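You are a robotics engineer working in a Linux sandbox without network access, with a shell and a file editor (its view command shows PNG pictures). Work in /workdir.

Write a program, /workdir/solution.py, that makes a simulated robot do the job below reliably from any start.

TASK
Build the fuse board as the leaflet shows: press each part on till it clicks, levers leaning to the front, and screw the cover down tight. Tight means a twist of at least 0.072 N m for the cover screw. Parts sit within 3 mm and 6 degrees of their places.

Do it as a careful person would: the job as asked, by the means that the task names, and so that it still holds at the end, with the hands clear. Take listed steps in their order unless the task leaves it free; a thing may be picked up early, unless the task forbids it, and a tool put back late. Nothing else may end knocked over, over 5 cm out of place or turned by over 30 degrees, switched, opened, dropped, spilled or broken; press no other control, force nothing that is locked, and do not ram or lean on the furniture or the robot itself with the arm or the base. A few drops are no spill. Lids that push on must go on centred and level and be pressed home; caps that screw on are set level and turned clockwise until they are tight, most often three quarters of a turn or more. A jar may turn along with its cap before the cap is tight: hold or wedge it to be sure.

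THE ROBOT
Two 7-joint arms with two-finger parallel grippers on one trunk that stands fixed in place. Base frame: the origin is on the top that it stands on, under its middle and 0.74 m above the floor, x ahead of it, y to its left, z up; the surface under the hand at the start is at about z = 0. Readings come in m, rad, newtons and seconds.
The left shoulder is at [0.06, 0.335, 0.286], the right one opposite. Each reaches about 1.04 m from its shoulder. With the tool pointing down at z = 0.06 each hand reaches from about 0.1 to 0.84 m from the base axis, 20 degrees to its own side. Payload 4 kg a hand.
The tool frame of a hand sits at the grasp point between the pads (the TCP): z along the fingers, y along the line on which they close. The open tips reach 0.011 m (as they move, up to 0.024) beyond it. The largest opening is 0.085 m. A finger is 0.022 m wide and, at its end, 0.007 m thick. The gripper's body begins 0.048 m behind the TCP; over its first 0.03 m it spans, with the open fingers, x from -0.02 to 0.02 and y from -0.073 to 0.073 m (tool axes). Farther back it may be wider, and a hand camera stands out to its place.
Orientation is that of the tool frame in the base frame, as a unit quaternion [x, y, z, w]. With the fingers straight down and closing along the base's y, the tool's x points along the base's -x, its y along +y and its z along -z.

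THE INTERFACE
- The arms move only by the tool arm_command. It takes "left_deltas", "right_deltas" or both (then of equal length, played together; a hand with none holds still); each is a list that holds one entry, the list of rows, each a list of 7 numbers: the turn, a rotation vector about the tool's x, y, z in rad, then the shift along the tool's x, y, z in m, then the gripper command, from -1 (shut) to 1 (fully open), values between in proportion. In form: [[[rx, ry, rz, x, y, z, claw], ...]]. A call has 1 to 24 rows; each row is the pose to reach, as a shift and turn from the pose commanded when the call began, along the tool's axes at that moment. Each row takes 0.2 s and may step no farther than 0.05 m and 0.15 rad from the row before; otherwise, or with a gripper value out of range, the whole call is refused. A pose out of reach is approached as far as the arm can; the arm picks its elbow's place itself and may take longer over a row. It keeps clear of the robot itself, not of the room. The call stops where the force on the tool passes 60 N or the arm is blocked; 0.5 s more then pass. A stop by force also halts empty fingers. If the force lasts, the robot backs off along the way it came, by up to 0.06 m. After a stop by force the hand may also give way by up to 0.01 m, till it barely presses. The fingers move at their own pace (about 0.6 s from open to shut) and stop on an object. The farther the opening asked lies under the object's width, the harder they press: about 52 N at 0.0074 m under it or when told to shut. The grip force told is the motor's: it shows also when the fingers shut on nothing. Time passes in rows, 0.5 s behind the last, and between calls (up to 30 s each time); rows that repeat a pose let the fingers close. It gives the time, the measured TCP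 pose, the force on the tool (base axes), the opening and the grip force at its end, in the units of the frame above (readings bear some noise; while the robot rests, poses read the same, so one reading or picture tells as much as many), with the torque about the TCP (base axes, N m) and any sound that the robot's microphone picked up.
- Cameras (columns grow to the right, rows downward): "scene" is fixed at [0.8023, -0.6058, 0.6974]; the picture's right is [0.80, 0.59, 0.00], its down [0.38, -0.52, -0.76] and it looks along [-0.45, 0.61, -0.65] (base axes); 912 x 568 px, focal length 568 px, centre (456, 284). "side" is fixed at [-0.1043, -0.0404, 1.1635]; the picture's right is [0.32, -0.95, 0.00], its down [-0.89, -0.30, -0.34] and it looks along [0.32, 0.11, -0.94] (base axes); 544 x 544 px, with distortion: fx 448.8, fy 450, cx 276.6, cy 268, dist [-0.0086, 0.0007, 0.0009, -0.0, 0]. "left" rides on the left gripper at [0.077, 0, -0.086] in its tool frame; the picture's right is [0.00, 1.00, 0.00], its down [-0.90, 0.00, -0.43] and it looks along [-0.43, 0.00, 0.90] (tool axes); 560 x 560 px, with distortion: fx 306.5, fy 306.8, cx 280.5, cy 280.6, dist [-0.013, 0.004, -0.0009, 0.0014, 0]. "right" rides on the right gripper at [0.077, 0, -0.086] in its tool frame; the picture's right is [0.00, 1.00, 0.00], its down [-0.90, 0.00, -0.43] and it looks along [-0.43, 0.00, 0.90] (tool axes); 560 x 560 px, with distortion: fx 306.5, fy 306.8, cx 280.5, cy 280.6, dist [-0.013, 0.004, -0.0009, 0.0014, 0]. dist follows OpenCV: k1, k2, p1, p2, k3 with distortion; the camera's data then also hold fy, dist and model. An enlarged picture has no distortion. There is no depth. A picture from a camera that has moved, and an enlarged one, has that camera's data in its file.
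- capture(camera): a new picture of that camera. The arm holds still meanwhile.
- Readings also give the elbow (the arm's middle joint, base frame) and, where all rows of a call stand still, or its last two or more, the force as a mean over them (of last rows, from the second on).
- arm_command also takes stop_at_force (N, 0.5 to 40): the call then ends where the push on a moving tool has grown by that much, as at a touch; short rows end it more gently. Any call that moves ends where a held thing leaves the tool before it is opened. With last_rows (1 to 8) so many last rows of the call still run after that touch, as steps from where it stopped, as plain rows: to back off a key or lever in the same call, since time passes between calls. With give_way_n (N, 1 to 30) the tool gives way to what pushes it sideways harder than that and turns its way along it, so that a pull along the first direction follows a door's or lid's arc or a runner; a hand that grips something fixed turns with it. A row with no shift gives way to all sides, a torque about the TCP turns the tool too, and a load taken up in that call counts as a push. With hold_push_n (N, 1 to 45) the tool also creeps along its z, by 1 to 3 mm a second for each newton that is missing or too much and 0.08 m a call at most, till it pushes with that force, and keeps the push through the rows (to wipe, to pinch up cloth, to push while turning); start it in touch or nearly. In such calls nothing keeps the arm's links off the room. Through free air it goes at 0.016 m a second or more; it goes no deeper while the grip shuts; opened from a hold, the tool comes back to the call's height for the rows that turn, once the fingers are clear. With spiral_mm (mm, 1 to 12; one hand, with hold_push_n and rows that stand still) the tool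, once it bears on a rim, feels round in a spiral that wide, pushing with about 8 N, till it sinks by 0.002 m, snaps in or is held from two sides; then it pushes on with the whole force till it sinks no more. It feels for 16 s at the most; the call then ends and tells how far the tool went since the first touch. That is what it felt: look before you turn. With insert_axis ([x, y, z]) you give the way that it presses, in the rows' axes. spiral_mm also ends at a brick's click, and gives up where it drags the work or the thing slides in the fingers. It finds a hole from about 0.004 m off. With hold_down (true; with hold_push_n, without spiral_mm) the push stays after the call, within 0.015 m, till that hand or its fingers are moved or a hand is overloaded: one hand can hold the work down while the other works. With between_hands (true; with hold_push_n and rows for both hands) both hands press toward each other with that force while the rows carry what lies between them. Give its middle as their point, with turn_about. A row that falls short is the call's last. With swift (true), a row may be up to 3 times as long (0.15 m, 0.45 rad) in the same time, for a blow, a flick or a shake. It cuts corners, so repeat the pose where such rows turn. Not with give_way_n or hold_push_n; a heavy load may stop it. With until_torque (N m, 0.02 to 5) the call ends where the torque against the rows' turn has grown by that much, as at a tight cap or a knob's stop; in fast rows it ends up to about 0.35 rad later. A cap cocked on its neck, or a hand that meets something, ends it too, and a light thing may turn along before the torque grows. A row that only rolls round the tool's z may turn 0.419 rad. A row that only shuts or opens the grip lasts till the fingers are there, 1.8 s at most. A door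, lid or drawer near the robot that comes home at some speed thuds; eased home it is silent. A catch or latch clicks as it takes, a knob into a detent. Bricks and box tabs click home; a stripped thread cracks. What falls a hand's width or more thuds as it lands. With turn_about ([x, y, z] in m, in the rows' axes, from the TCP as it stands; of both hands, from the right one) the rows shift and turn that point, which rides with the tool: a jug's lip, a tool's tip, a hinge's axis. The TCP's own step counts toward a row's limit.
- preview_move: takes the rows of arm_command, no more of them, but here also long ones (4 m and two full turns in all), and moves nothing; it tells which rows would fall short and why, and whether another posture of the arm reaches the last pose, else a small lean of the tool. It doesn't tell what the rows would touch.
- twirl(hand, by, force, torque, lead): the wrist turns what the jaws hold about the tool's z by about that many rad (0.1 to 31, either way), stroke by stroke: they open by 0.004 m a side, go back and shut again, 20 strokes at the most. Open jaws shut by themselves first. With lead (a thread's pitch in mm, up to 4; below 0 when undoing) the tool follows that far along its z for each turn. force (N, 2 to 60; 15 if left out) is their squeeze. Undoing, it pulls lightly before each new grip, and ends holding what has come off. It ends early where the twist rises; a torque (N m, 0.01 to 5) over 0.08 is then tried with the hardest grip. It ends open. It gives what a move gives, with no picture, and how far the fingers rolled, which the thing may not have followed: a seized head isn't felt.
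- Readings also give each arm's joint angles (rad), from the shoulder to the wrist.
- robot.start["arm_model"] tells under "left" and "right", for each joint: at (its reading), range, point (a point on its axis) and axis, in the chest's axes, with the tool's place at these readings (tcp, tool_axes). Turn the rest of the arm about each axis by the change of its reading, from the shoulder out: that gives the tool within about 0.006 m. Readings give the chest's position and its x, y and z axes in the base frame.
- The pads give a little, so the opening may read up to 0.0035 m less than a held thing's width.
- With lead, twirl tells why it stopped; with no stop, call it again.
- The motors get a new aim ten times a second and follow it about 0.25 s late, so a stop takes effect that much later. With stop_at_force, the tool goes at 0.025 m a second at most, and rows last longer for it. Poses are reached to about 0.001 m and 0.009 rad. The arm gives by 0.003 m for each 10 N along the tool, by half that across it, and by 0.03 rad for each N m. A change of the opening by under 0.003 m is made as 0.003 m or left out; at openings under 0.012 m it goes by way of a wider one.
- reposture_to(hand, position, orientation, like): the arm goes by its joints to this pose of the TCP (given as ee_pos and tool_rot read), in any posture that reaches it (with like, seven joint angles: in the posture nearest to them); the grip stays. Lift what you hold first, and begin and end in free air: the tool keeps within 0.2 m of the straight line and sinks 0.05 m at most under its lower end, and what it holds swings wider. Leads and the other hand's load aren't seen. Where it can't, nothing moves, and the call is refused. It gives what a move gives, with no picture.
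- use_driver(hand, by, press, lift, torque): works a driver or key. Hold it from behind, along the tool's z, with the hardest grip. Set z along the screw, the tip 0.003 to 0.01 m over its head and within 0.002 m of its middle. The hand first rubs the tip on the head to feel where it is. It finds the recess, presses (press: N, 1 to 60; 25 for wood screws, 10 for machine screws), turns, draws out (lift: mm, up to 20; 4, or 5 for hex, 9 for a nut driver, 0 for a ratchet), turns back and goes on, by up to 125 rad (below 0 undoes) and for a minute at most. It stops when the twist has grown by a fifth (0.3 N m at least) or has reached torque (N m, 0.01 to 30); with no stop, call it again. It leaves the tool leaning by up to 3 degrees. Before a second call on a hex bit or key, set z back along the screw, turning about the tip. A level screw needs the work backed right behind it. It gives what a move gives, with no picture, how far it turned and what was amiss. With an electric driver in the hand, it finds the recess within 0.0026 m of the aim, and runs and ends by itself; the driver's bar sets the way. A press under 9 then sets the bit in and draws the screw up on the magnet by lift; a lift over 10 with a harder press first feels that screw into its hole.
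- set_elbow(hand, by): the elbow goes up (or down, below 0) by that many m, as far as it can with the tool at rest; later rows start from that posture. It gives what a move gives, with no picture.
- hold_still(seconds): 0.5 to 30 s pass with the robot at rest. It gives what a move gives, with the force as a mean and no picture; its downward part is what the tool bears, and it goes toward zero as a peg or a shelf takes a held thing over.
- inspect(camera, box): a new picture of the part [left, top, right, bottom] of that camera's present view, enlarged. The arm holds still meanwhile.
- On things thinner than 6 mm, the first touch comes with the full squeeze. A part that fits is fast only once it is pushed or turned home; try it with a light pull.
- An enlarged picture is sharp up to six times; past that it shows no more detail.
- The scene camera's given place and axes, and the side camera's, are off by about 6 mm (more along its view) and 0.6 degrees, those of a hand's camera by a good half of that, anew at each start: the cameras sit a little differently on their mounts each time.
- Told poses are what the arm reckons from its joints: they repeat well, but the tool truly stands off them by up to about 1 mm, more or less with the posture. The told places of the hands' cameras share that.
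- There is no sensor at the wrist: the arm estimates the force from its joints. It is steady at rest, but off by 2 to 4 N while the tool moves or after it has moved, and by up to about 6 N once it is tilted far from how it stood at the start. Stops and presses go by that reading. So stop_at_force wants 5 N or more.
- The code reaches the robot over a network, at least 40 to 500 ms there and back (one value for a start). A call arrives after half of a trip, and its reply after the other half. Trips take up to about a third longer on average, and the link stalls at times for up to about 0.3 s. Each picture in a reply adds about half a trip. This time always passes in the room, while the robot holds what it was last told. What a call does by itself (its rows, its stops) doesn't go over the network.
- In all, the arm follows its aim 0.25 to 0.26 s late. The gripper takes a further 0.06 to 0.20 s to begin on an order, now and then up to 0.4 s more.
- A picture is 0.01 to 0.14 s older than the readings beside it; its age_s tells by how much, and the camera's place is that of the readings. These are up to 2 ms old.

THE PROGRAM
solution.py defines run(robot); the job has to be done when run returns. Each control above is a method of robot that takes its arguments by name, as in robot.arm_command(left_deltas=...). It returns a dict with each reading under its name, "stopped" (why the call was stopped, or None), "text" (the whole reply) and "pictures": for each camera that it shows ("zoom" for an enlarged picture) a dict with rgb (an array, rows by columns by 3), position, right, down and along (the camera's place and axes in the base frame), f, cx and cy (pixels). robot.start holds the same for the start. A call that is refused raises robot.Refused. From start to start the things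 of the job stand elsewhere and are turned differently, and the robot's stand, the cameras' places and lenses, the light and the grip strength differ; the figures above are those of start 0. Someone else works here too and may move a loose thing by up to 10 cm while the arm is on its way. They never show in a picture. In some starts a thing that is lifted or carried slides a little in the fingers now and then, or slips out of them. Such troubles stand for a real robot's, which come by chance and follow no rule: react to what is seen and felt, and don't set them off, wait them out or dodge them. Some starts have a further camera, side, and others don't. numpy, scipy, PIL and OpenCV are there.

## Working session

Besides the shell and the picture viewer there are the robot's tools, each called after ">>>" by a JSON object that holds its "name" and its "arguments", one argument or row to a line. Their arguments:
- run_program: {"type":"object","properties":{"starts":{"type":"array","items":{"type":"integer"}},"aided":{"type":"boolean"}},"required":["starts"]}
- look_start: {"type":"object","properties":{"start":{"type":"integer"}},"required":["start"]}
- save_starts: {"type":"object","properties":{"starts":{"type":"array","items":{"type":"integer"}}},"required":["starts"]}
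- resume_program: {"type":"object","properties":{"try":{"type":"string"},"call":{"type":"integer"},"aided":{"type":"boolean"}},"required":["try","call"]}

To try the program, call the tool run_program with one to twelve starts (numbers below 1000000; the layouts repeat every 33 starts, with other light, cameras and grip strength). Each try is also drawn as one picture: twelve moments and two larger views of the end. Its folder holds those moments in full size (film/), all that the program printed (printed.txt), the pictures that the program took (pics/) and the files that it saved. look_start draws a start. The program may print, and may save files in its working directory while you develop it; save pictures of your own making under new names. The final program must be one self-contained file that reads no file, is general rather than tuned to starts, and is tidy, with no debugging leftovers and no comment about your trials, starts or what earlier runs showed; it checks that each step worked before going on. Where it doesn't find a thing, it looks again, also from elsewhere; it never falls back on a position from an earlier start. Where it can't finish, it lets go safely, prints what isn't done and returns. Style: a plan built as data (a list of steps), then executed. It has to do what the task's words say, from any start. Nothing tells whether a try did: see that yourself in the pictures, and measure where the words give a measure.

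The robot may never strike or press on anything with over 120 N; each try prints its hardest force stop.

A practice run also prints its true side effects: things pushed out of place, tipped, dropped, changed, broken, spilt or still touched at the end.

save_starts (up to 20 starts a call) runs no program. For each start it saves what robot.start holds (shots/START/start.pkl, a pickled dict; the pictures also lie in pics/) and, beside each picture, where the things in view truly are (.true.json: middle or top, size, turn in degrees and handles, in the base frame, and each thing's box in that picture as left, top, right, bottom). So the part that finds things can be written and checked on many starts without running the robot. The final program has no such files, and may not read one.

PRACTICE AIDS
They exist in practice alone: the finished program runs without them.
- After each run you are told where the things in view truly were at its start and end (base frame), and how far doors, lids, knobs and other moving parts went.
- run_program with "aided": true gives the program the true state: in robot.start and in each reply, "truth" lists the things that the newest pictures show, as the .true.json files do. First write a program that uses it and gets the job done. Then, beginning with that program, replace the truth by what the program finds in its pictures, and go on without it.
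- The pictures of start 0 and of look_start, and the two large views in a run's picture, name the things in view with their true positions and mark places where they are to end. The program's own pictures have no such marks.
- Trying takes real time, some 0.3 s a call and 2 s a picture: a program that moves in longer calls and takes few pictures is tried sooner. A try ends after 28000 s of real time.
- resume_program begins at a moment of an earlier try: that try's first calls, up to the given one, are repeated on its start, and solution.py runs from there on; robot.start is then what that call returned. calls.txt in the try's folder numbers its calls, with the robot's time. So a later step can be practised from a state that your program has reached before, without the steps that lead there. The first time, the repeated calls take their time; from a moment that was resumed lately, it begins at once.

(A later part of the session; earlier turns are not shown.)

```bash
cd /workdir && cat src/d_vision.py src/d_vision_search.py
```

```text
# ---------------------------------------------------------------- pictures, and fitting shapes to them

EDGE_SLOPE = 0.04
SIZE_SPREAD = 0.4 * MM              # by how much a thing may be larger or smaller than its shape
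MOUNT_SPREAD = np.array([2.5 * MM, 2.5 * MM, 4 * MM, 0.005, 0.005, 0.005])
ARM_SPREAD = np.array([0.4 * MM, 0.4 * MM, 0.4 * MM, 0.003, 0.003, 0.002])


def in_sight(eye, points, bodies):
    """Which points none of the bodies hides from eye."""
    seen = np.ones(len(points), bool)
    for shape, T in bodies:
        if seen.any():
            local = apply(inv(T), np.vstack([eye, points[seen]]))
            seen[seen] = (1 - shape.cast(local[0], local[1:])[0]) * np.linalg.norm(local[1:] - local[0], axis=1) < 1.5 * MM
    return seen


class View:
    """A picture from a hand's camera. The camera's mount is shared, so that a better one corrects old views too."""

    def __init__(self, picture, told, mount, robot=()):
        self.picture, self.told, self.mount, self.robot = picture, told, mount, robot
        self.focal = np.array([picture["f"], picture.get("fy", picture["f"])])
        self.centre = np.array([picture["cx"], picture["cy"]]) - 0.5
        self.size = np.array(picture["rgb"].shape[1::-1])

    @cached_property
    def shade(self):
        return np.log(cv2.GaussianBlur(self.picture["rgb"].astype(np.float32), (0, 0), 0.7) + 12)

    @property
    def pose(self):
        return nudge(self.told, self.mount)

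    @cached_property
    def tints(self):
        return tints(self)

    def project(self, points):
        local = apply(inv(self.pose), points)
        flat = np.clip(local[..., :2] / np.maximum(local[..., 2:], 1e-3), -1.6, 1.6)
        k1, k2, p1, p2, _ = self.picture.get("dist", np.zeros(5))
        square = (flat ** 2).sum(-1, keepdims=True)
        flat = flat * (1 + k1 * square + k2 * square ** 2 + 2 * (flat @ (p2, p1))[..., None]) + square * (p2, p1)
        return self.centre + self.focal * flat

    def grain(self, point):
        """The width of a pixel at a point."""
        return np.linalg.norm(point - self.told[:3, 3]) / self.focal[0]

    def shows(self, points, bodies=()):
        """Which points are in the picture and hidden neither by the robot nor by the given bodies."""
        uv = self.project(points)
        seen = ((uv > 3) & (uv < self.size - 4)).all(-1)
        seen[seen] = in_sight(self.pose[:3, 3], points[seen], (*self.robot, *bodies))
        return seen

    @staticmethod
    def read(image, uv):
        uv = uv.astype(np.float32)
        return cv2.remap(image, uv[..., 0], uv[..., 1], cv2.INTER_LINEAR, borderMode=cv2.BORDER_REPLICATE)

    def edges(self, shape, T, reach, bodies):
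        """For points on the shape's outline: how a motion moves them across it, and the edges that lie within reach."""
        grain = self.grain(apply(T, shape.middle))
        points, along, weight = shape.outline(apply(inv(T), self.pose[:3, 3]), max(5 * grain, shape.radius / 40))
        points, along = apply(T, points), along @ T[:3, :3].T
        seen = self.shows(points, bodies)
        if seen.sum() < 8:
            return None
        points, along = points[seen], along[seen]
        uv = self.project(points)
        motion = (self.project(points[:, None] + 1e-4 * np.eye(3)) - uv[:, None]) / 1e-4
        tangent = unit(np.einsum("ij,ijk->ik", along, motion))
        normal = tangent[:, ::-1] * (-1, 1)
        ticks = np.arange(-(far := math.ceil(max(reach / grain, 1.5) + 1)), far + 0.1, 0.5)
        across = uv[:, None] + ticks[:, None] * normal[:, None]
        profile = sum(self.read(self.shade, across + k * tangent[:, None]) for k in (-1.5, 0, 1.5)) / 3
        slope = np.linalg.norm(profile[:, 2:] - profile[:, :-2], axis=2)
        before, here, after = slope[:, :-2], slope[:, 1:-1], slope[:, 2:]
        peak = (here > before) & (here >= after)
        places = ticks[2:-2] + np.where(peak, 0.25 * (before - after) / np.minimum(before - 2 * here + after, -1e-9), 0)
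        strengths = peak * here ** 2 / (here ** 2 + EDGE_SLOPE ** 2)
        return points, np.einsum("ijk,ik->ij", motion, normal), places, strengths, weight[seen], np.full(len(uv), grain)


@dataclass
class Fit:
    pose: np.ndarray
    support: float = 0.0            # the share of the outline that has an edge under it
    doubt: np.ndarray = None        # the covariance of the shift and turn in the frame of the fit


def fit(shape, guess, views, frame, spread, reaches, bodies=()):
    """Moves a shape till its outline lies on the edges in the views. spread: how far it may shift and turn in frame."""
    move, result = np.zeros(6), Fit(guess, 0.0, np.diag(np.square(spread)))
    for reach in reaches:
        found = [e for view in views if (e := view.edges(shape, result.pose, reach, bodies))]
        if not found:
            return Fit(result.pose, 0.0, result.doubt)
        width = max(e[2].shape[1] for e in found)
        points, across, weight, grain = (np.concatenate([e[i] for e in found]) for i in (0, 1, 4, 5))
        places, strengths = (np.vstack([np.pad(e[i], ((0, 0), (0, width - e[i].shape[1]))) for e in found]) for i in (2, 3))
        swell = (across * (points - apply(result.pose, shape.middle))).sum(1) * SIZE_SPREAD / shape.radius
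        moved = nudge(frame, move * spread)
        across = across @ moved[:3, :3]
        J = np.column_stack([np.hstack([across, np.cross(apply(inv(moved), points), across)]) * spread, swell])
        step = np.zeros(7)
        for share in (0.6, 0.5, 0.4, 0.3, 0.25, 0.2, 0.15, 0.1, 0.1):
            blur = np.maximum(share * reach / grain, 0.7)
            misses = places - (J @ step)[:, None]
            pulls = strengths * np.exp(-0.5 * (misses / blur[:, None]) ** 2)
            scale = 0.25 * weight / (pulls.sum(1) + 0.15) / blur ** 2
            stiffness = J.T @ (J * (scale * pulls.sum(1))[:, None]) + np.eye(7)
            step += np.linalg.solve(stiffness, J.T @ (scale * (pulls * misses).sum(1)) - np.append(move, 0) - step)
        move += step[:6]
        tolerance = np.maximum(0.8, 0.3 * MM / grain)[:, None]
        result = Fit(nudge(frame, move * spread) @ inv(frame) @ guess,
                     np.average((strengths * np.exp(-0.5 * (misses / tolerance) ** 2)).max(1), weights=weight),
                     np.linalg.inv(stiffness)[:6, :6] * np.outer(spread, spread))
    return result


def best_fit(shape, guess, views, frame, spread, starts, bodies):
    """The best of several fits, each of which starts a step (shift and turn in frame) away from the guess."""
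    frames = [nudge(frame, step) for step in starts]
    fits = [fit(shape, moved @ inv(frame) @ guess, views, moved, spread, (3 * MM, 1.5 * MM, MM), bodies) for moved in frames]
    return max(fits, key=lambda seen: seen.support - np.dot(gap(guess @ pose(shape.middle), seen.pose @ pose(shape.middle)), (4, 0.1)))


def steps(x=(0,), y=(0,), z=(0,), pitch=(0,)):
    """All combinations of shifts in mm and of turns about y in degrees."""
    return grid(x, y, z, [0], pitch, [0]) * np.repeat([MM, DEG], 3)


def calibrate(box, sightings, mounts):
    """The place of the box and the cameras' mounts that agree best with all its sightings; mounts are changed in place."""
    def place(x):
        return box @ shift(x[0], x[1]) @ turn(Z * x[2])

    def misses(x):
        guessed = dict(zip(mounts, x[3:].reshape(-1, 6)))
        rows = [(x[3:].reshape(-1, 6) / MOUNT_SPREAD).ravel()]
        for side, told, seen, doubt in sightings:
            error = inv(place(x)) @ nudge(told, guessed[side]) @ seen
            rows.append(np.linalg.solve(np.linalg.cholesky(doubt + np.diag(ARM_SPREAD ** 2)), [*error[:3, 3], *rotvec(error)]))
        return np.concatenate(rows)

    x = least_squares(misses, np.concatenate([np.zeros(3), *mounts.values()]), loss="soft_l1", f_scale=2, x_scale=1e-3).x
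    for mount, better in zip(mounts.values(), x[3:].reshape(-1, 6)):
        mount[:] = better
    return place(x)


# ---------------------------------------------------------------- finding things on the bench

WOOD = np.array([0.17, -0.28])
HUES = {"blue": (-0.3, 0.52), "green": (-0.5, -0.46), "purple": (0.33, 0.55), "red": (0.75, -0.02), "orange": (0.56, -0.56),
        "yellow": (0.17, -0.95), "brass": (0.18, -0.7), "copper": (0.42, -0.48)}
SHADES = {"white": (0, 0, 0.2, 2), "paper": (0.03, -0.04, -0.3, 2), "grey": (0, 0, -0.15, 0.4), "steel": (0.03, -0.05, -0.1, 2),
          "dark": (0.02, -0.02, -2, -0.15), "black": (0.02, -0.02, -3, -0.05), "cream": (0.12, -0.28, 0.25, 2),
          "timber": (0.19, -0.32, 0, 0.5), "glare": (0.02, -0.08, 0.5, 3), "metal": (0.04, -0.08, -3, 3)}
BENCH = np.array([[-0.2, -0.75], [1.2, 0.9]])
SMALL = 0.02                        # the radius under which a thing shows well only in enlarged pictures


def tints(view):
    """For each pixel its hue and its brightness, both against the wood around it. In shadow, all takes on more of the wood's hue."""
    def around(values, share):
        total, count = (cv2.GaussianBlur(weight * part, (0, 0), 7) + 0.02 * (weight * part).mean()
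                        for weight, part in ((share + 1e-6, values), (share + 1e-6, 1)))
        return cv2.resize(total / count, light.shape[::-1])

    hue, light = view.shade[..., [0, 2]] - view.shade[..., 1:2], view.shade.mean(2)
    hues, lights, wood = hue[::4, ::4], light[::4, ::4], np.array([0.2, -0.33])
    for width in (0.09, 0.06, 0.04):
        lit = np.exp(-0.5 * ((hues - wood) ** 2).sum(2) / width ** 2) * (lights > 4)
        wood = (np.tensordot(lit, hues, 2) + 50 * wood) / (lit.sum() + 50)
    warmth = np.clip((hues - wood) @ WOOD / (WOOD @ WOOD), -0.1, 1.2)
    wooden = np.exp(-0.5 * ((hues - wood - warmth[..., None] * WOOD) ** 2).sum(2) / 0.04 ** 2) * (lights > 3.6)
    return np.dstack([hue - wood + WOOD * (1 - around(warmth, wooden)[..., None]), light - around(lights, lit)]).astype(np.float32)


def likeness(tint, colour):
    """How much tints look like a colour, from 0 to 1."""
    if colour in HUES:
        hue = np.float32(HUES[colour])
        strength = np.clip(tint[..., :2] @ (hue / (hue @ hue)), 0.75, 2.5)
        miss = (tint[..., :2] - strength[..., None] * hue) / (0.14 * strength[..., None])
        return np.maximum(np.exp(-0.5 * (miss[..., 0] ** 2 + miss[..., 1] ** 2)), 0.5 * likeness(tint, "glare") if colour == "brass" else 0)
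    red, blue, darkest, brightest = SHADES[colour]
    miss = ((tint[..., 0] - red) ** 2 + (tint[..., 1] - blue) ** 2) / 0.11 ** 2
    return np.exp(-0.5 * (miss + ((tint[..., 2] - np.clip(tint[..., 2], darkest, brightest)) / 0.13) ** 2))


def faded(tint, colour):
    """Where glare or shadow may have made a colour into these tints."""
    return tint[..., 2] > 0.1 if colour in HUES else np.linalg.norm(tint[..., :2] - WOOD / 2, axis=-1) < 0.25


class Template:
    """How a shape looks from above in one of its resting poses: spots of colour and bits of edge."""

    def __init__(self, shape, rest, badge):
        self.shape, self.rest, self.badge, self.floor = shape, rest, badge, round(shape.lowest(rest), 3)
        self.cell = (1 if shape.radius < SMALL else 2.5 if shape.radius < 0.08 else 4 if shape.radius < 0.2 else 8) * MM
        corners = apply(rest, shape.vertices)
        self.reach = np.linalg.norm(corners[:, :2], axis=1).max()
        ticks = np.arange(-self.reach, self.reach, self.cell / 2)
        eye, targets = apply(inv(rest), Z), apply(inv(rest), grid(ticks, ticks, [0]))
        depth, face = shape.cast(eye, targets)
        self.spots = {}
        for colour in sorted(set(shape.colours[face]) & {*HUES, *SHADES}):
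            mask = ((shape.colours[face] == colour) & (shape.planes[face, :3] @ rest[2, :3] > 0.4)).reshape(len(ticks), -1)
            inward = cv2.distanceTransform(mask.astype(np.uint8), cv2.DIST_L2, 3).ravel()
            core = np.flatnonzero(inward >= max(min(2, inward.max()), 0.5))
            if len(core):
                core = np.random.default_rng(0).permutation(core)[:16]
                self.spots[colour] = eye + depth[core, None] * (targets[core] - eye)
        points, along, weight = shape.outline(eye, 2 * self.cell)
        along = along @ rest[:3, :3].T
        weight = np.cumsum(weight * np.linalg.norm(along[:, :2], axis=1))
        picks = np.searchsorted(weight, np.linspace(0, weight[-1], 50)[1:-1])
        self.rim, self.slant = points[picks], np.arctan2(along[picks, 1], along[picks, 0])

    def tone(self, T, view, bodies, familiar):
        """For each colour, the likeness of the picture at its spots that show. A familiar thing may be in bad light."""
        found = {}
        for colour, spots in self.spots.items():
            seen = view.shows(spots := apply(T, spots), [(self.shape, T), *bodies])
            if seen.any():
                tint = view.read(view.tints, view.project(spots[seen])[None])[0]
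                found[colour] = np.maximum(likeness(tint, colour), 0.4 * familiar * faded(tint, colour))
        return found

    def alone(self, T, view):
        """How well it stands out from plain ground all round it, from 0 to 1."""
        outline = cv2.convexHull(np.int32(np.round(view.project(apply(T, self.shape.vertices)))))
        away = cv2.distanceTransform(cv2.fillConvexPoly(np.ones(view.size[::-1], np.uint8), outline, 0), cv2.DIST_L2, 3)
        ground = view.tints[np.abs(away * view.grain(T[:3, 3]) - 3 * MM) < 1.5 * MM]
        own = view.read(view.tints, view.project(apply(T, np.vstack([*self.spots.values()])))[None])[0]
        ground, own = (np.linalg.norm((tint - np.median(ground, axis=0)) / (0.08, 0.08, 0.4), axis=1) < 1 for tint in (ground, own))
        return ground.mean() ** 2 * (1 - own.mean())


class Plan:
    """A view redrawn from straight above, for any height over the bench."""

    def __init__(self, view, cell, middle, span, bodies):
        self.view, self.cell, self.bodies, self.layers, self.maps, self.floors = view, cell, bodies, {}, {}, {}
        self.corner, self.size = middle[:2] - span, np.full(2, 4 * math.ceil(span / cell / 2))
        blur = 0.3 * cell / view.grain(middle)
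        self.tints, self.shade = (cv2.GaussianBlur(image, (0, 0), blur) for image in (view.tints, view.shade))

    def spread(self, function, height):
        """A smooth function of points, over the whole plan."""
        ticks = (np.arange(self.size[0] // 4) * 4 + 1.5) * self.cell
        values = function(grid(self.corner[0] + ticks, self.corner[1] + ticks, [height]))
        return cv2.resize(values.reshape(len(ticks), len(ticks), -1).astype(np.float32), None, fx=4, fy=4)

    def free(self, measure, height):
        """Where the plan lies outside all bodies at a height."""
        return self.spread(lambda points: np.all([measure(shape, apply(inv(T), points)) > 0 for shape, T in self.bodies]
                                                 + [np.ones(len(points))], axis=0), height) > 0.5

    def vacant(self, floor):
        """Where a thing may lie at a height: on the open bench, or on top of something."""
        if floor not in self.floors:
            self.floors[floor] = self.free(Shape.beyond, 5 * MM) if floor < 2 * MM else \
                self.free(Shape.distance, floor + 4 * MM) & ~self.free(Shape.distance, floor - 1.5 * MM)
        return self.floors[floor]

    def layer(self, level):
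        if level not in self.layers:
            uv, seen = (self.spread(function, level * self.cell) for function in (self.view.project, self.view.shows))
            shade = self.view.read(self.shade, uv)
            dx, dy = (cv2.Sobel(shade, -1, *order, scale=1 / 8) for order in ((0, 1), (1, 0)))
            xx, yy, xy = (cv2.transform(a * b, np.ones((1, 3))) for a, b in ((dx, dx), (dy, dy), (dx, dy)))
            total = xx + yy + 4 * EDGE_SLOPE ** 2
            self.layers[level] = self.view.read(self.tints, uv), (yy - xx) / total, -2 * xy / total, seen > 0.9
        return self.layers[level]

    def evidence(self, level, feature, border):
        """A map, from 0 to 255, for a colour or for edges of one slant, given in eighths of a half turn."""
        if (key := (level, feature, border)) not in self.maps:
            tint, straight, skew, seen = self.layer(level)
            value = likeness(tint, feature) if isinstance(feature, str) else \
                straight * math.cos(feature * math.pi / 4) + skew * math.sin(feature * math.pi / 4)
            self.maps[key] = np.pad((255 * np.where(seen, value, 0.25)).astype(np.int16), border, constant_values=64)
        return self.maps[key]

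    def search(self, template, count):
        """The likeliest poses of a template."""
        if not (vacant := self.vacant(template.floor)).any():
            return []
        border = 16 * math.ceil(template.reach / self.cell / 16 + 0.1)
        yaws = np.linspace(0, 2 * math.pi, 4 * math.ceil(template.reach / self.cell * 0.8), endpoint=False)

        def total(points, features, T):
            cells = np.round(apply(T, points) / self.cell).astype(int)
            added = np.zeros(self.size, np.int16)
            for (i, j, level), feature in zip(cells, features):
                added += self.evidence(level, feature, border)[border + i:, border + j:][:self.size[0], :self.size[1]]
            return added * np.float32(1 / 255 / len(cells))

        scores = []
        for yaw in yaws:
            T = turn(Z * yaw) @ template.rest
            colour = sum(total(spots, itertools.repeat(colour), T) for colour, spots in template.spots.items())
            slants = np.round((template.slant + yaw) * 8 / math.pi).astype(int) % 8
            scores.append(colour / len(template.spots) + 1.5 * total(template.rim, slants, T))
        scores, poses, clear = np.array(scores) * vacant, [], max(3, int(0.3 * template.reach / self.cell))
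        for _ in range(count):
            k, i, j = np.unravel_index(scores.argmax(), scores.shape)
            if scores[k, i, j] < 0.75:
                break
            poses.append(shift(*self.corner + self.cell * np.array([i, j])) @ turn(Z * yaws[k]) @ template.rest)
            scores[np.abs(wrap(yaws - yaws[k])) < 0.6, max(i - clear, 0):i + clear + 1, max(j - clear, 0):j + clear + 1] = 0
        return poses


@dataclass
class Sighting:
    grade: float
    pose: np.ndarray
    template: Template
    shown: float


def examine(template, guess, views, bodies, reach=3 * MM, familiar=True):
    """Fits a thing that rests on the bench to the views that show it, and grades how well they bear it out."""
    middle = apply(guess, template.shape.middle)
    shown = [view.shows(apply(guess, template.rim[::3]), bodies).mean() for view in views]
    ranks = np.argsort([-share ** 2 / view.grain(middle) for share, view in zip(shown, views)])[:3]
    views = [views[i] for i in ranks if shown[i] > max(0.2, 0.6 * max(shown))]
    spread = np.array([reach, reach, 0, 0, 0, reach / template.shape.radius])
    result = fit(template.shape, guess, views, pose(middle), spread, (reach, reach / 2), bodies)
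    tones = [template.tone(result.pose, view, bodies, familiar) for view in views]
    means = {colour: np.concatenate(values).mean() + 0.03
             for colour in template.spots if (values := [each[colour] for each in tones if colour in each])}
    tone = math.prod(means.values()) ** (1 / len(means)) if means else 0.0
    if template.badge in template.spots:
        tone *= math.sqrt(means.get(template.badge, 0.6 if familiar else 0.1))
    if template.shape.radius < SMALL and views:
        tone *= template.alone(result.pose, views[0]) * max(shown) ** 4
    return Sighting(result.support * math.sqrt(tone), result.pose, template, max(shown))
```

```bash
cd /workdir && cat src/j_hands.py src/e_things.py
```

```text
# ---------------------------------------------------------------- taking, passing on and setting down

TOUCH = 9                           # newtons by which the push grows when the hand meets something


class Hands:
    """Gets a thing into the grip that its berth calls for."""

    def __init__(self, planner, pilot, scout):
        self.planner, self.pilot, self.scout = planner, pilot, scout

    def holder(self, thing):
        return next((arm for arm in self.planner.arms if arm.load is thing), None)

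    def arrive(self, arm, path, alone=True):
        """Brings the tool to the start of a short path that it has to follow next."""
        if not self.pilot.travel(arm, path[0], path, alone):
            raise Snag(f"no route for the {arm.side} arm")

    def see_load(self, arm):
        """Looks at what a hand holds. Gives the view, and whether the thing could be made out in it."""
        thing, before = arm.load, arm.load.middle
        if not arm.grips(arm.grip):
            raise Snag(f"the {thing.name} is no longer held as it was")
        view = self.scout.look(arm)
        support = 1 if thing.small else self.scout.sense_load(arm, view)
        return view, support > (0.45 if np.linalg.norm(thing.middle - before) < 6 * MM else 0.58)

    def check_load(self, arm):
        """The same in free air, where a thing that can't be made out is laid down to be taken anew. Gives the view."""
        thing, (view, clear) = arm.load, self.see_load(arm)
        if not clear:
            arm.play([arm.pose] * 2)
            if arm.grips(arm.grip):
                self.lay_down(arm)
                self.scout.search(thing)
            raise Snag(f"the {thing.name} can't be made out in the hand")
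        return view

    def approach(self, thing, holds):
        """Brings a hand over a thing for the first of the (arm, grip) that has a route, and gives that pair or None."""
        for arm, grip in itertools.islice(holds, 6):
            path, arm.claw = descent(thing.pose @ grip.pose), grip.ready
            if self.pilot.travel(arm, path[0], path):
                return arm, grip
        return None

    def pick(self, thing, arm, grip):
        """Takes the thing over which the hand hovers."""
        for _ in range(3):
            before = thing.pose
            if not self.scout.respot(arm, thing):
                self.scout.search(thing)
            if thing.small and before[2, 2] * thing.pose[2, 2] > 0.99:      # on end, it is the same all round
                thing.pose = pose(thing.pose[:3, 3], before[:3, :3])
            distance, angle = gap(before, thing.pose)
            tool = thing.pose @ grip.pose
            if gap(arm.pose, raised(tool, HOVER))[0] > 0.02 or angle > 0.3 or self.planner.fits(arm, thing, thing.pose, grip) == math.inf:
                raise Snag(f"the {thing.name} is not as it was")
            arm.go(raised(tool, HOVER))
            if distance < 5 * MM:
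                break
        if arm.feel(tool, TOUCH) and arm.pose[2, 3] > tool[2, 3] + 2.5 * MM:
            arm.go(raised(tool, HOVER))
            raise Snag(f"the hand met something over the {thing.name}")
        if thing.small and abs(thing.pose[2, 2]) < 0.5:                     # lying, it is so low that the fingertips have to touch down
            arm.feel(raised(tool, -2.5 * MM), 5, 1.2 * MM)
        arm.set_claw(0)
        if not arm.grips(grip):
            width = arm.opening
            arm.set_claw(max(grip.ready, width + SLACK))
            arm.go(raised(tool, HOVER))
            self.scout.search(thing)
            raise Snag(f"the fingers shut to {width:.0f} mm at the {thing.name}")
        place = thing.pose
        arm.hold(thing, grip)
        if stopped := arm.play(line(arm.pose, raised(arm.pose, HOVER), 0.012)):
            if arm.grips(grip):
                arm.feel(tool, TOUCH)
                self.let_go(arm, grip.ready, place)
            raise Snag(f"the {thing.name} wasn't lifted: {stopped}")
        thing.nest, thing.home = None, place if thing.home is None else thing.home
        self.check_load(arm)

    def let_go(self, arm, opening, at):
        """Leaves the held thing at a pose, and rises clear of it."""
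        thing = arm.load
        arm.hold(None, None)
        thing.pose = at
        arm.set_claw(opening)
        arm.rise(HOVER)

    def set_down(self, arm, at):
        """Sets the held thing on the bench."""
        thing = arm.load
        self.arrive(arm, descent(at @ arm.grip.pose))
        self.scout.review(self.check_load(arm), thing)
        tool = at @ arm.grip.pose
        if not self.scout.vacant(thing, at) or gripper_shape(arm.grip.width).lowest(tool) < 0:
            raise Snag(f"the {thing.name} can't be set down as planned")
        arm.go(raised(tool, HOVER))
        resting = arm.force
        if not arm.feel(raised(tool, 6 * MM), TOUCH):
            arm.feel(raised(tool, -3 * MM), 5, 1.2 * MM)
        if arm.pose[2, 3] > tool[2, 3] + 5 * MM:
            arm.go(raised(tool, HOVER))
            raise Snag(f"something is under the {thing.name}")
        arm.ease(resting)
        self.let_go(arm, arm.grip.ready, at)
        if thing.small or not self.scout.respot(arm, thing):
            self.scout.search(thing)

    def sink(self, arm, tool):
        """Goes down toward a pose till what the hand holds touches something, and leaves it there."""
        resting = arm.force
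        arm.feel(tool, 6)
        arm.ease(resting)
        self.let_go(arm, FULL_OPENING, arm.load.pose)

    def lay_down(self, arm):
        """Lowers what a hand holds, however it sits there, till it touches a free part of the bench, and lets go."""
        thing = arm.load
        for tool in itertools.islice(self.planner.clearings(arm), 5):
            top = raised(tool, thing.shape.radius + HOVER)
            if np.allclose(tool[:2], arm.pose[:2]) or self.pilot.travel(arm, top, through([top, tool])):
                return self.sink(arm, tool)
        raise Stuck(f"there is no place to set the {thing.name} down")

    def hand_over(self, giver, meeting):
        thing, taker, grip = giver.load, self.planner.other(giver), meeting.grip
        self.arrive(giver, advance(meeting.pose @ giver.grip.pose)[::-1])
        taker.claw = grip.ready
        self.arrive(taker, advance(thing.pose @ grip.pose), alone=False)
        giver.play([giver.pose])
        self.check_load(giver)
        if not self.planner.compatible(giver.grip, grip, 2 * SNUG):
            raise Snag(f"the {thing.name} has slid too far to be handed over")
        frame, starts = pose(thing.middle, taker.pose[:3, :3]), steps(x=(-3.5, 0, 3.5), y=(-3, 0, 3))
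        seen = best_fit(thing.shape, thing.pose, [self.scout.look(taker)], frame, np.repeat([1.5 * MM, 0.01], 3), starts, ())
        tool = seen.pose @ grip.pose
        taker.go(clear := tool @ shift(z=-STANDOFF))
        if not taker.feel(tool, TOUCH):
            taker.set_claw(0)
        if taker.claw or not taker.grips(grip):
            taker.set_claw(grip.ready)
            taker.go(clear)
            raise Snag(f"the {taker.side} hand didn't get hold of the {thing.name}")
        giver.set_claw(giver.grip.ready)
        giver.hold(None, None)
        taker.hold(thing, grip)
        giver.go(giver.pose @ shift(z=-STANDOFF), 0.015)

    def make_way(self, thing):
        """Moves a part that keeps the hands from a thing to a free place. Tells whether there was one that could be moved."""
        planner = self.planner
        for blocker, reserved in planner.blockers(thing):
            everyway = planner.everyway(blocker)
            holds = ((arm, grip) for arm, grip, _ in itertools.islice(planner.holds(blocker, blocker.pose, everyway), 10)
                     if not resting_grip(blocker, grip) or planner.stopover(arm, blocker, grip, everyway, reserved) is not None)
            if hold := self.approach(blocker, holds):
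                self.pick(blocker, *hold)
                self.put_aside(hold[0], reserved)
                return True
        return False

    def put_aside(self, arm, reserved=()):
        planner, thing = self.planner, arm.load
        everyway = planner.everyway(thing)
        if not resting_grip(thing, arm.grip):
            if meeting := planner.meeting(arm, thing, arm.grip, [hold for hold in everyway if resting_grip(thing, hold[1])]):
                self.hand_over(arm, meeting)
                arm = planner.other(arm)
        if (at := planner.stopover(arm, thing, arm.grip, everyway, reserved)) is not None:
            return self.set_down(arm, at)
        self.lay_down(arm)
        self.scout.search(thing)

    def bring(self, thing, berth):
        """Ends with the thing held over its berth. Gives the arm, and the pose that the thing is to get."""
        planner = self.planner
        for arm in planner.arms:
            if arm.load not in (None, thing):
                self.put_aside(arm)
        finishers, spare = planner.finishers(thing, berth), replace(berth, poses=berth.spares)
        for _ in range(12):
            if not (arm := self.holder(thing)):
                if hold := self.approach(thing, planner.first_holds(thing, finishers)):
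                    self.pick(thing, *hold)
                elif not self.make_way(thing):
                    planner.care = max(planner.care - 0.3, 0.4)
                    self.scout.search(thing)
                    raise Snag(f"no way to take the {thing.name} is found")
            elif docking := planner.docking(arm, thing, arm.grip, berth) or planner.docking(arm, thing, arm.grip, spare):
                self.arrive(arm, berth.path(docking[1], arm.grip))
                self.check_load(arm)
                if planner.docking(arm, thing, arm.grip, replace(berth, poses=[docking[1]])):
                    return arm, docking[1]
            elif meeting := planner.meeting(arm, thing, arm.grip, finishers):
                self.hand_over(arm, meeting)
            elif (at := planner.stopover(arm, thing, arm.grip, finishers)) is not None \
                    or (at := planner.stopover(arm, thing, arm.grip, planner.passers(thing, finishers))) is not None:
                self.set_down(arm, at)
            else:
                self.put_aside(arm)
        raise Snag(f"the {thing.name} doesn't get into a good grip")

    def take_stock(self):
        """After a snag: notes where it came, and finds out whether what was held still is."""
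        for arm in self.planner.arms:
            if arm.errand is not None:
                arm.shunned.append((arm.errand, SETBACK))
        for arm in self.planner.arms:
            arm.play([arm.pose] * 2)
            if (thing := arm.load) and not arm.grips(arm.grip):
                if arm.opening > 3:
                    self.lay_down(arm)
                arm.hold(None, None)
                arm.set_claw(FULL_OPENING)
                self.scout.search(thing)
        for thing in self.planner.things:
            if thing.pose is None and self.planner.bench is not None:
                self.scout.search(thing)


# ---------------------------------------------------------------- the things, how they lie and how they can be held

UPRIGHT = np.eye(4)
HALF_TURN = turn(Z * math.pi)
ROUND = [turn(Z * angle * DEG) for angle in range(0, 360, 15)]


@dataclass
class Grip:
    pose: np.ndarray                # the tool in the frame of the thing
    width: int                      # mm between the pads when they hold
    ready: int                      # mm between them before and after
    cost: float


@dataclass(eq=False)
class Thing:
    name: str
    shape: Shape
    rests: list                     # the ways in which it usually lies on the bench
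    grips: list = field(default_factory=list)
    tumbles: list = ()              # the ways in which it may lie after a fall
    badge: str = None               # the colour that tells it from its likes
    bulk: Shape = None              # what to keep clear of, where that is more than its shape
    mass: float = 0.0               # kg, where it matters
    pose: np.ndarray = None
    loose: bool = True
    part: bool = True               # of the fuse board, so that it needn't stay where it is
    seen: Sighting = None           # how it was last found on the bench
    home: np.ndarray = None         # where it lay when it was first picked up
    nest: tuple = None              # the thing in which it stands, and its pose in that
    sockets: tuple = ()             # poses in which it stands if it falls into a hole

    @cached_property
    def templates(self):
        return [Template(self.shape, rest, self.badge) for rest in (*self.rests, *self.tumbles)]

    def template_at(self, at):
        """The template for the way up and the height that the thing has at a pose, or None."""
        alike = (template for template in self.templates if at[2, :3] @ template.rest[2, :3] > 0.9)
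        return min(alike, key=lambda template: abs(at[2, 3] - template.rest[2, 3]), default=None)

    def reversed(self, at):
        """A pose with front and back swapped."""
        return at @ pose(self.shape.middle) @ HALF_TURN @ pose(-self.shape.middle)

    @property
    def small(self):
        return self.shape.radius < SMALL

    @property
    def middle(self):
        return apply(self.pose, self.shape.middle)


def grips(tip, closing, approach, leans, width, spare, cost=0.0):
    """Grips whose fingertips reach down to tip (mm), leaning both ways about the closing axis, the camera on either side."""
    found = []
    for lean, k in itertools.product(sorted({*leans, *(-lean for lean in leans)}), (1, -1)):
        z = spin(closing, lean * DEG) @ approach
        aside = z - (z @ approach) * approach
        place = tip + 12 * aside - 9.5 * np.linalg.norm(aside) * approach - fingertip(width) * z
        found.append(Grip(pose(place * MM, np.column_stack([np.cross(k * closing, z), k * closing, z])),
                          width, width + spare, cost + (lean / 50) ** 2))
    return found


def lying(shape, axis, degrees):
    """The pose of a shape that is tipped about an axis and lies on the bench, its middle over the origin."""
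    tipped = turn(axis * degrees * DEG) @ pose(-shape.middle)
    return raised(tipped, -shape.lowest(tipped))


def module(name, colour):
    shape, width = module_shape(colour), SLOTS[colour][1]
    nose = [grip for x in (0, -6, 6) for grip in grips((x, 0, 52.5), Y, -Z, range(0, 91, 15), 45, 15, abs(x) / 20)]
    sides = [grip for approach in spin(X, np.arange(8) * 45 * DEG) @ Z
             for grip in grips((0, 0, 36) + 5 * approach, X, approach, (0,), width * PITCH, 15, 1.5)]
    ends = [grip for y in (-35, 35) for k in (-1, 1) for grip in grips((k * (shape.high[0] / MM - 4), y, 25), Z, k * X, (0,), 50, 15, 2.5)]
    flat, endwise = ([lying(shape, axis, k * 90) for k in (-1, 1)] for axis in (Y, X))
    rests, tumbles = ([UPRIGHT, *flat], endwise) if width > 1 else ([UPRIGHT], flat + endwise)
    return Thing(name, shape, rests, nose + sides + ends, tumbles, colour)


def bar(name, colour):
    shape = bar_shape(colour)
    brass = [grip for x in (0, -8, 8, -16, 16) for grip in grips((x, 0, 18.3), Y, -Z, (0, 15), 9, 20, abs(x) / 30)]
    side = [grip for x in (-28, 28) for k in (-1, 1) for grip in grips((x, -5.5 * k, 12.2), Z, -k * Y, (0, 20, 40), 25, 20)]
    base = [grip for x in (-26, 26) for grip in grips((x, 0, 11), Y, Z, (0, 20), 16, 18, 1)]
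    return Thing(name, shape, [lying(shape, X, 90)], brass + side + base, [UPRIGHT, lying(shape, X, 180)], colour)


def busbar():
    shape = busbar_shape()
    top = [grip for x in (0, -18, 18) for grip in grips((x, -9.85, 11), Y, -Z, (0, 15, 30, 42, 53, 62), 10, 10, abs(x) / 20)]
    edge = [grip for x in (-36, 36) for grip in grips((x, -12.5, 9.5), Z, -Y, (0, 20), 19, 16, 1)]
    under = [grip for x in (-36, 36) for grip in grips((x, -9.85, 6.5), Y, Z, (0, 20), 10, 10, 1)]
    return Thing("busbar", shape, [UPRIGHT], top + edge + under, [lying(shape, X, 90), lying(shape, X, 180)])


def cover():
    rim = [grip for x in (0, -20, 20) for grip in grips((x, RAIL_Y, 39), Y, -Z, range(0, 61, 15), 56, 18, abs(x) / 20)]
    return Thing("cover", cover_shape(), [UPRIGHT], rim, mass=0.42)


def screw(name, holder, x):
    """It goes in held by its head. After a fall it is first stood on its tip; one that stands on its head is laid down for that."""
    shape = screw_shape()
    head = [replace(grip, pose=spun @ grip.pose) for spun in ROUND[:12] for grip in grips((0, 0, 14), Y, -Z, (0, 15, 30, 45), 9, 13)]
    raising = [grip for spare in (13, 5) for grip in grips((-2.5, 0, 18), Y, -X, (55, 65), 9, spare, -spare / 13) if grip.pose[2, 2] < 0]
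    laying = [grip for grip in grips((-1.5, 0, 4), Y, -X, (35, 45, 55), 5, 13, 4) if grip.pose[2, 2] > 0]
    shifting = grips((-1.8, 0, 14), Y, -X, (0, 25), 9, 6, 2) + grips((-0.5, 0, 11), Z, -X, (0, 25), 20, 8, 3)
    ways_up = UPRIGHT, lying(shape, -Y, 83), lying(shape, X, 180)
    poses = [raised(way_up, height * MM) for height in (0, HOLDER_TOP, COVER_TOP) for way_up in ways_up]
    return Thing(name, shape, poses[:2], head + raising + laying + shifting, poses[2:], nest=(holder, shift(x * MM, 0, 6 * MM)))


def driver():
    across = [replace(grip, pose=turn(Z * roll * DEG) @ grip.pose) for roll in (0, -10, 10, -20, 20)
              for grip in grips((abs(roll) / 4 - 8, 0, 116), Y, -X, (0, 20, 40), 26, 11, abs(roll) / 25)]
    behind = grips((0, 0, 148), Y, -Z, (0,), 33, 22)
    rest = shift(z=11.5 * MM) @ turn(-Y * 86 * DEG) @ shift(z=-102 * MM)
    return Thing("screwdriver", driver_shape(), [rest], across + behind, part=False)
```

```bash
cd /workdir && cat src/k_fitter.py src/z_plan.py
```

```text
# ---------------------------------------------------------------- the steps of the job

HARDEST_PUSH = 52                   # newtons
TWIST = 0.3                         # N m to which the screws are done up: well over the noise of the reading
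DRIVER_PUSH = 12                    # newtons
STROKE, STROKES = 270 * DEG, 14     # of the screwdriver
UNWIND = 3 * DEG                    # by which it is turned back to free its tip
RECESS = 3 * MM                     # how deep that goes into a head
SEATED = 3.5 * MM                   # how far above its place the cover may be felt or seen to sit
HEAD = np.array([0, 0, 20 * MM])    # the top of a screw
SCREW_DEPTH = 13                    # mm by which a screw sinks into its hole before it is turned


class Landing:
    """Guides a thing to its berth under the eyes of both hands, measuring it against a fixed anchor."""

    def __init__(self, hands, thing, berth, anchor, span=0.11):
        self.hands, self.scout, self.thing, self.berth, self.anchor, self.span = hands, hands.scout, thing, berth, anchor, span
        self.arm, self.target = hands.bring(thing, berth)
        foot = thing.shape.skin[thing.shape.skin[:, 2] < 0.051]
        self.marks = foot[::len(foot) // 40]
        self.helper = hands.pilot.watch(self.arm, self.target, apply(self.target, self.marks))
        self.tool, self.top, self.resting = self.target @ self.arm.grip.pose, self.arm.pose[2, 3], self.arm.force

    @property
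    def height(self):
        """Of the thing above its place."""
        return self.arm.pose[2, 3] - self.tool[2, 3]

    def leave(self):
        self.arm.rise(max(self.top - self.arm.pose[2, 3], 0))

    def back_out(self, reason):
        self.leave()
        raise Snag(f"the {self.thing.name} {reason}")

    def views(self, *arms):
        here, there = (apply(T, self.marks.mean(0)) for T in (self.thing.pose, self.target))
        return [self.scout.look(arm, (here + there) / 2, self.span + np.linalg.norm(here - there) / 2) for arm in arms if arm]

    def locate(self):
        """Finds where the held thing is, and so where the tool has to go. Gives the thing's pose."""
        if not self.arm.grips(self.arm.grip):
            self.back_out("is no longer held as it was")
        whole, _ = self.hands.see_load(self.arm)
        own = self.views(self.arm) if self.anchor.small else [whole]
        seen = self.scout.gauge(self.arm, own + self.views(self.helper), self.anchor)
        self.tool = self.target @ inv(seen.pose) @ self.arm.pose
        return seen.pose

    def descend(self):
        """Takes the thing along its way, and holds it exactly at the last point of that."""
        arm, way = self.arm, self.berth.way
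        self.locate()
        if not self.hands.planner.docking(arm, self.thing, arm.grip, replace(self.berth, poses=[self.target])):
            self.back_out("has slid in the fingers")
        arm.go(pose(way[0]) @ self.tool)
        arm.trim(pose(way[0]) @ self.tool)
        arm.heard = ""
        for offset in way[1:]:
            if arm.feel(pose(offset) @ self.tool, TOUCH):
                self.back_out(f"met something {self.height / MM:.0f} mm above its place")
        self.align()

    def align(self):
        arm, offset = self.arm, pose(self.berth.way[-1])
        for _ in range(3):
            errors = np.abs(apply(self.locate(), self.marks) - apply(offset @ self.target, self.marks)).max(0)
            if errors.max() > 9 * MM:
                self.back_out("has slid in the fingers")
            if np.all(errors < (0.6 * MM, 0.6 * MM, 2 * MM)):
                break
            arm.play([offset @ self.tool])
            arm.trim(offset @ self.tool)
        self.resting = arm.force

    def touch(self, force=7):
        """Goes straight down till it touches, or is a little under the place."""
        self.arm.feel(raised(self.arm.pose, -self.height - 5 * MM), force, 1.5 * MM)

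    def press(self):
        """Pushes straight down, ever harder, till there is a click. Tells whether there was one."""
        arm = self.arm
        self.touch()
        arm.trim(raised(self.tool, self.height))
        for push in range(15, 2 * HARDEST_PUSH, 7):
            if "snap" in arm.heard or arm.force[2] - self.resting[2] > HARDEST_PUSH:
                break
            arm.bear(min(push, HARDEST_PUSH + 6), self.resting, self.tool[:3, 3])
        arm.ease(self.resting)
        return "snap" in arm.heard

    def release(self):
        self.arm.ease(self.resting)
        self.hands.let_go(self.arm, self.arm.grip.width + SLACK, self.target)
        self.thing.loose, self.thing.seen = False, None

    def check_seat(self):
        thing, views = self.thing, self.views(self.arm, self.helper)
        seen = best_fit(thing.shape, thing.pose, views, pose(thing.middle), PLACE_SPREAD, steps(z=(0, 4, 8)), ())
        if (apply(seen.pose, self.marks) - apply(self.target, self.marks))[:, 2].max() > SEATED:
            thing.pose = seen.pose
            raise Snag(f"the {thing.name} doesn't sit in its place")


class Winder:
    """Turns a screw with the driver that a hand holds to its head."""

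    def __init__(self, arm, screw, top):
        self.arm, self.screw, self.top = arm, screw, top
        self.start, self.twists, self.seats = arm.load.pose, [], []

    @property
    def tip(self):
        return self.arm.load.pose[:3, 3]

    @property
    def head(self):
        return apply(self.screw.pose, HEAD)

    @property
    def twist(self):
        """On the tool, over what has been usual."""
        return self.arm.torque[2] - np.median(self.twists)

    def push(self, rows):
        self.arm.step([np.eye(4)] * rows, hold_push_n=DRIVER_PUSH)

    def tight(self):
        """Whether two readings show enough of a twist."""
        if self.twist < TWIST:
            return False
        self.push(2)
        return self.twist > 0.8 * TWIST

    def stroke(self):
        """Presses the tip into the head and turns. Tells how far, and whether the screw is then tight."""
        arm, track = self.arm, []
        self.push(7)
        for angle in np.arange(9) * STROKE / 9:
            track.append((angle, self.tip))
            self.twists.append(arm.torque[2])
            stopped = arm.roll(STROKE / 9, hold_push_n=DRIVER_PUSH)
            if stopped or not arm.grips(arm.grip) or np.linalg.norm(self.tip[:2] - self.start[:2, 3]) > 4.5 * MM:
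                raise Snag(f"the screwdriver has slid off the {self.screw.name}")
            self.screw.pose = raised(self.screw.pose, np.clip(self.tip[2] + RECESS, self.top + 2 * MM, self.head[2]) - self.head[2])
            if tight := self.tight():
                break
        deepest = min(tip[2] for _, tip in self.seats + track)
        self.seats += [(turned, tip) for turned, tip in track if tip[2] < deepest + 1.2 * MM]
        return angle + STROKE / 9, tight

    def recess(self):
        """Where the tip has to be as a stroke begins. Held a little off its axis, it seems to go round a small circle in the recess."""
        terms = np.array([(1, np.exp(-1j * angle)) for angle, _ in self.seats] + [(0, 0.7)])
        place = np.linalg.lstsq(terms, np.array([complex(*tip[:2]) for _, tip in self.seats] + [0]), rcond=None)[0].sum()
        return np.array([place.real, place.imag, self.head[2] - RECESS])

    def swing_back(self, angle):
        """Draws the tip out, turns back, and holds it over the recess again."""
        arm, place = self.arm, self.recess() + 2 * RECESS * self.start[:3, 2]
        arm.step([pose(height * MM * self.start[:3, 2] @ arm.pose[:3, :3]) for height in (6, 12)])
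        if self.tip[2] < place[2] - MM:
            arm.rise(place[2] - self.tip[2])
        for _ in range(2):
            arm.roll(-angle / 2)
        arm.play([pose(place, self.start[:3, :3]) @ arm.grip.pose])
        for _ in range(3):
            if np.linalg.norm((place - self.tip)[:2]) > 0.35 * MM:
                arm.play([pose(place - self.tip) @ arm.pose])

    def wind(self):
        """Turns till the screw is tight, and gives the twist. While its head stands high, it has to be so at two strokes."""
        was_tight = False
        for _ in range(STROKES):
            (angle, tight), twist = self.stroke(), self.twist
            self.arm.roll(-UNWIND)
            if tight and (was_tight or self.head[2] < self.top + 6.5 * MM):
                return twist
            self.swing_back(angle - UNWIND)
            was_tight = tight
        raise Snag(f"the {self.screw.name} doesn't get tight")


class Fitter:
    def __init__(self, robot, things):
        self.things = {thing.name: thing for thing in things}
        self.arms, self.box = [Arm(robot, "left"), Arm(robot, "right")], self.things["box"]
        self.screws = [thing for thing in things if thing.name.endswith("screw")]
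        self.planner = Planner(self.arms, self.box, things, [(shape, np.eye(4)) for shape in mast_shapes()])
        self.pilot = Pilot(self.planner)
        self.scout = Scout(self.planner, self.pilot)
        self.hands = Hands(self.planner, self.pilot, self.scout)

    def berth(self, place, way, twins=(UPRIGHT,), lean=17 * DEG, frame=None):
        """A berth from a place and a way in, given in mm in the frame of the box or in another one."""
        frame = self.box.pose if frame is None else frame
        return Berth([frame @ pose(np.multiply(place, MM)) @ twin for twin in twins], np.multiply(way, MM) @ self.box.pose[:3, :3].T, lean)

    def survey(self):
        self.scout.survey()

    def press_on(self, name, place, way, twins=(UPRIGHT,)):
        landing = Landing(self.hands, self.things[name], self.berth(place, way, twins), self.box)
        landing.descend()
        if not landing.press():
            landing.locate()
            if not landing.press():
                landing.leave()
                self.hands.check_load(landing.arm)
                self.hands.put_aside(landing.arm)
                raise Snag(f"the {name} didn't click")
        landing.release()

    def put_on_cover(self, name, place, way):
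        landing = Landing(self.hands, self.things[name], self.berth(place, way, lean=35 * DEG), self.box, span=0.19)
        landing.descend()
        landing.touch(TOUCH)
        if landing.height > SEATED:
            landing.back_out(f"met something {landing.height / MM:.0f} mm above its place")
        landing.release()
        landing.check_seat()

    def set_screw(self, hole, way):
        """Takes whichever screw is the readiest. One that has slipped into the hole stays there."""
        hole = self.box.pose @ pose(np.multiply(hole, MM))
        seat = raised(hole, -SCREW_DEPTH * MM)
        screw = max((each for each in self.screws if each.loose),
                    key=lambda each: (np.allclose(each.pose, seat), bool(self.hands.holder(each)), round(each.pose[2, 2])))
        screw.sockets = (screw.sockets[0], seat)
        if not np.allclose(screw.pose, seat):
            self.insert(screw, hole, seat, way)
        screw.loose = False

    def insert(self, screw, hole, seat, way):
        if screw.pose[2, 2] < -0.99:        # on its head, it may be taken from any side
            sides = (at for at in screw.pose @ ROUND if any(self.planner.holds(screw, at, self.planner.everyway(screw))))
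            screw.pose = next(sides, screw.pose)
        berth = self.berth((0, 0, 4 - SCREW_DEPTH), way, ROUND, 47 * DEG, hole)
        arm, target = self.hands.bring(screw, berth)
        error, support = self.scout.centre(arm, disc_shape(3.4), hole)
        tool = (error if support > 0.6 else UPRIGHT) @ target @ arm.grip.pose
        arm.go(pose(berth.way[-1]) @ tool)
        arm.seek(8, 6)
        if arm.pose[2, 3] > tool[2, 3] + 2.5 * MM or not arm.grips(arm.grip):
            arm.rise(berth.way[0][2])
            raise Snag(f"the {screw.name} doesn't go into its hole")
        self.hands.let_go(arm, arm.grip.width + SLACK, seat)
        if not self.scout.stands(screw, seat, arm):
            raise Snag(f"the {screw.name} isn't seen in its hole")

    def over_head(self, screw, driver, way):
        """The most upright berth in which the driver can turn a screw; if possible, in the hand that has it."""
        head, holder = apply(screw.pose, HEAD), self.hands.holder(driver)
        leaning = [[pose(head) @ turn(unit(np.cross(Z, arm.chain.shoulder - head)) * lean * DEG) @ spun
                    for arm in self.arms[:2 if lean else 1] for spun in ROUND] for lean in (0, 3, 6, 9, 11.5)]
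        berths = [Berth(poses, np.multiply(way, MM), 17 * DEG, STROKE + 0.2, spares) for poses, spares in itertools.pairwise(leaning)]
        kept = (berth for berth in berths if holder and self.planner.docking(holder, driver, holder.grip, berth))
        for berth in itertools.chain(kept, (berth for berth in berths if self.planner.finishers(driver, berth))):
            return berth
        raise Stuck(f"the {screw.name} is out of the screwdriver's reach")

    def tighten(self, hole, way):
        hole, driver = apply(self.box.pose, np.multiply(hole, MM)), self.things["screwdriver"]
        screw = min(self.screws, key=lambda each: np.linalg.norm(each.middle - hole))
        landing = Landing(self.hands, driver, self.over_head(screw, driver, way), screw, span=0.04)
        landing.descend()
        self.pilot.park(self.planner.other(landing.arm))
        landing.touch(5)
        try:
            twist = Winder(landing.arm, screw, COVER_TOP * MM).wind()
        finally:
            landing.leave()
        print(f"  tight at {twist:.2f} N m")

    def put_back(self, name):
        tool = self.things[name]
        places = tool.home @ np.array([shift(y=aside * MM) for aside in (0, -8, 8, -16, 16)])
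        place = places[np.argmax(tool.shape.clearance(places, self.planner.bodies(tool), 0.07))]
        self.hands.set_down(*self.hands.bring(tool, Berth([place], np.array([HOVER * Z]), 66 * DEG)))

    def withdraw(self):
        for arm in self.arms:
            self.pilot.park(arm)

    def give_up(self):
        """Sets down what the hands hold and takes them away, as far as that can be done."""
        for action in (self.hands.put_aside, self.hands.lay_down, lambda arm: self.hands.sink(arm, raised(arm.pose, -arm.pose[2, 3]))):
            for arm in self.arms:
                with suppress(Snag, Stuck):
                    if arm.load:
                        action(arm)
        for arm in self.arms:
            with suppress(Snag):
                self.pilot.park(arm)


# ---------------------------------------------------------------- the plan

MODULES = {"isolator": "red", "surge module": "orange", "earth leakage trip": "black", "purple breaker": "purple",
           "blue breaker": "blue", "grey breaker": "grey", "yellow breaker": "yellow", "green breaker": "green", "blank": "dark"}
HOLES = {"left": (-SCREW_X, 0, COVER_TOP), "right": (SCREW_X, 0, COVER_TOP)}
INTO_TRAY = [(0, 0, 60), (0, 0, 10)]
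ONTO_RAIL = [(-5, 0, 92), (-5, 0, 30), (-0.2, 0, 25), (0, 0, 11)]
TRIES = 10


def make_things():
    holder = Thing("screw holder", holder_shape((-HOLDER_X, HOLDER_X)), [UPRIGHT], bulk=holder_shape(), loose=False, part=False)
    return [Thing("box", box_shape(), [UPRIGHT], loose=False),
            holder, screw("first screw", holder, -HOLDER_X), screw("second screw", holder, HOLDER_X),
            Thing("leaflet", leaflet_shape(), [shift(y=-95 * MM)], bulk=leaflet_bulk(), loose=False, part=False),
            *itertools.starmap(module, MODULES.items()), bar("green bar", "green"), bar("blue bar", "blue"), busbar(), cover(), driver()]


def make_plan():
    """The steps in the leaflet's order: a label, what to do, and with what. Places are in mm in the frame of the box."""
    plan = [("find everything", Fitter.survey, {})]
    plan += [(f"press on the {name}", Fitter.press_on, dict(name=name, place=(x, TRAY_Y, 30.5), way=INTO_TRAY, twins=[UPRIGHT, HALF_TURN]))
             for name, x in (("green bar", -TRAY_X), ("blue bar", TRAY_X))]
    plan += [(f"press on the {name}", Fitter.press_on, dict(name=name, place=(SLOTS[colour][0], RAIL_Y, 9), way=ONTO_RAIL))
             for name, colour in MODULES.items()]
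    plan += [("press on the busbar", Fitter.press_on, dict(name="busbar", place=(-27, -52, 51.5), way=[(0, 0, 50), (0, 0, 12)])),
             ("put on the cover", Fitter.put_on_cover, dict(name="cover", place=(0, 0, 40), way=[(0, 0, 62), (0, 0, 38)]))]
    plan += [(f"set a screw in the {side} hole", Fitter.set_screw, dict(hole=hole, way=[(0, 0, 40), (0, 0, 12)]))
             for side, hole in HOLES.items()]
    plan += [(f"tighten the screw on the {side}", Fitter.tighten, dict(hole=hole, way=[(0, 0, 28), (0, 0, 9)]))
             for side, hole in HOLES.items()]
    return plan + [("put the screwdriver back", Fitter.put_back, dict(name="screwdriver")), ("take the hands away", Fitter.withdraw, {})]


def carry_out(fitter, action, arguments):
    """Does one step, taking it up again after each snag."""
    fitter.planner.care = 1.0
    for arm in fitter.arms:
        arm.errand, arm.shunned = None, []
    for attempt in range(TRIES):
        try:
            if attempt:
                fitter.hands.take_stock()
            return action(fitter, **arguments)
        except Snag as snag:
            print(f"  {snag}")
    raise Stuck("it went wrong too often")


def run(robot):
    fitter, plan = Fitter(robot, make_things()), make_plan()
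    for index, (label, action, arguments) in enumerate(plan):
        print(label)
        try:
            carry_out(fitter, action, arguments)
        except Exception as reason:
            fitter.give_up()
            print(f"Stopped: {reason}. Not done: {'; '.join(step[0] for step in plan[index:])}.")
            return
    print("The fuse board is built.")
```

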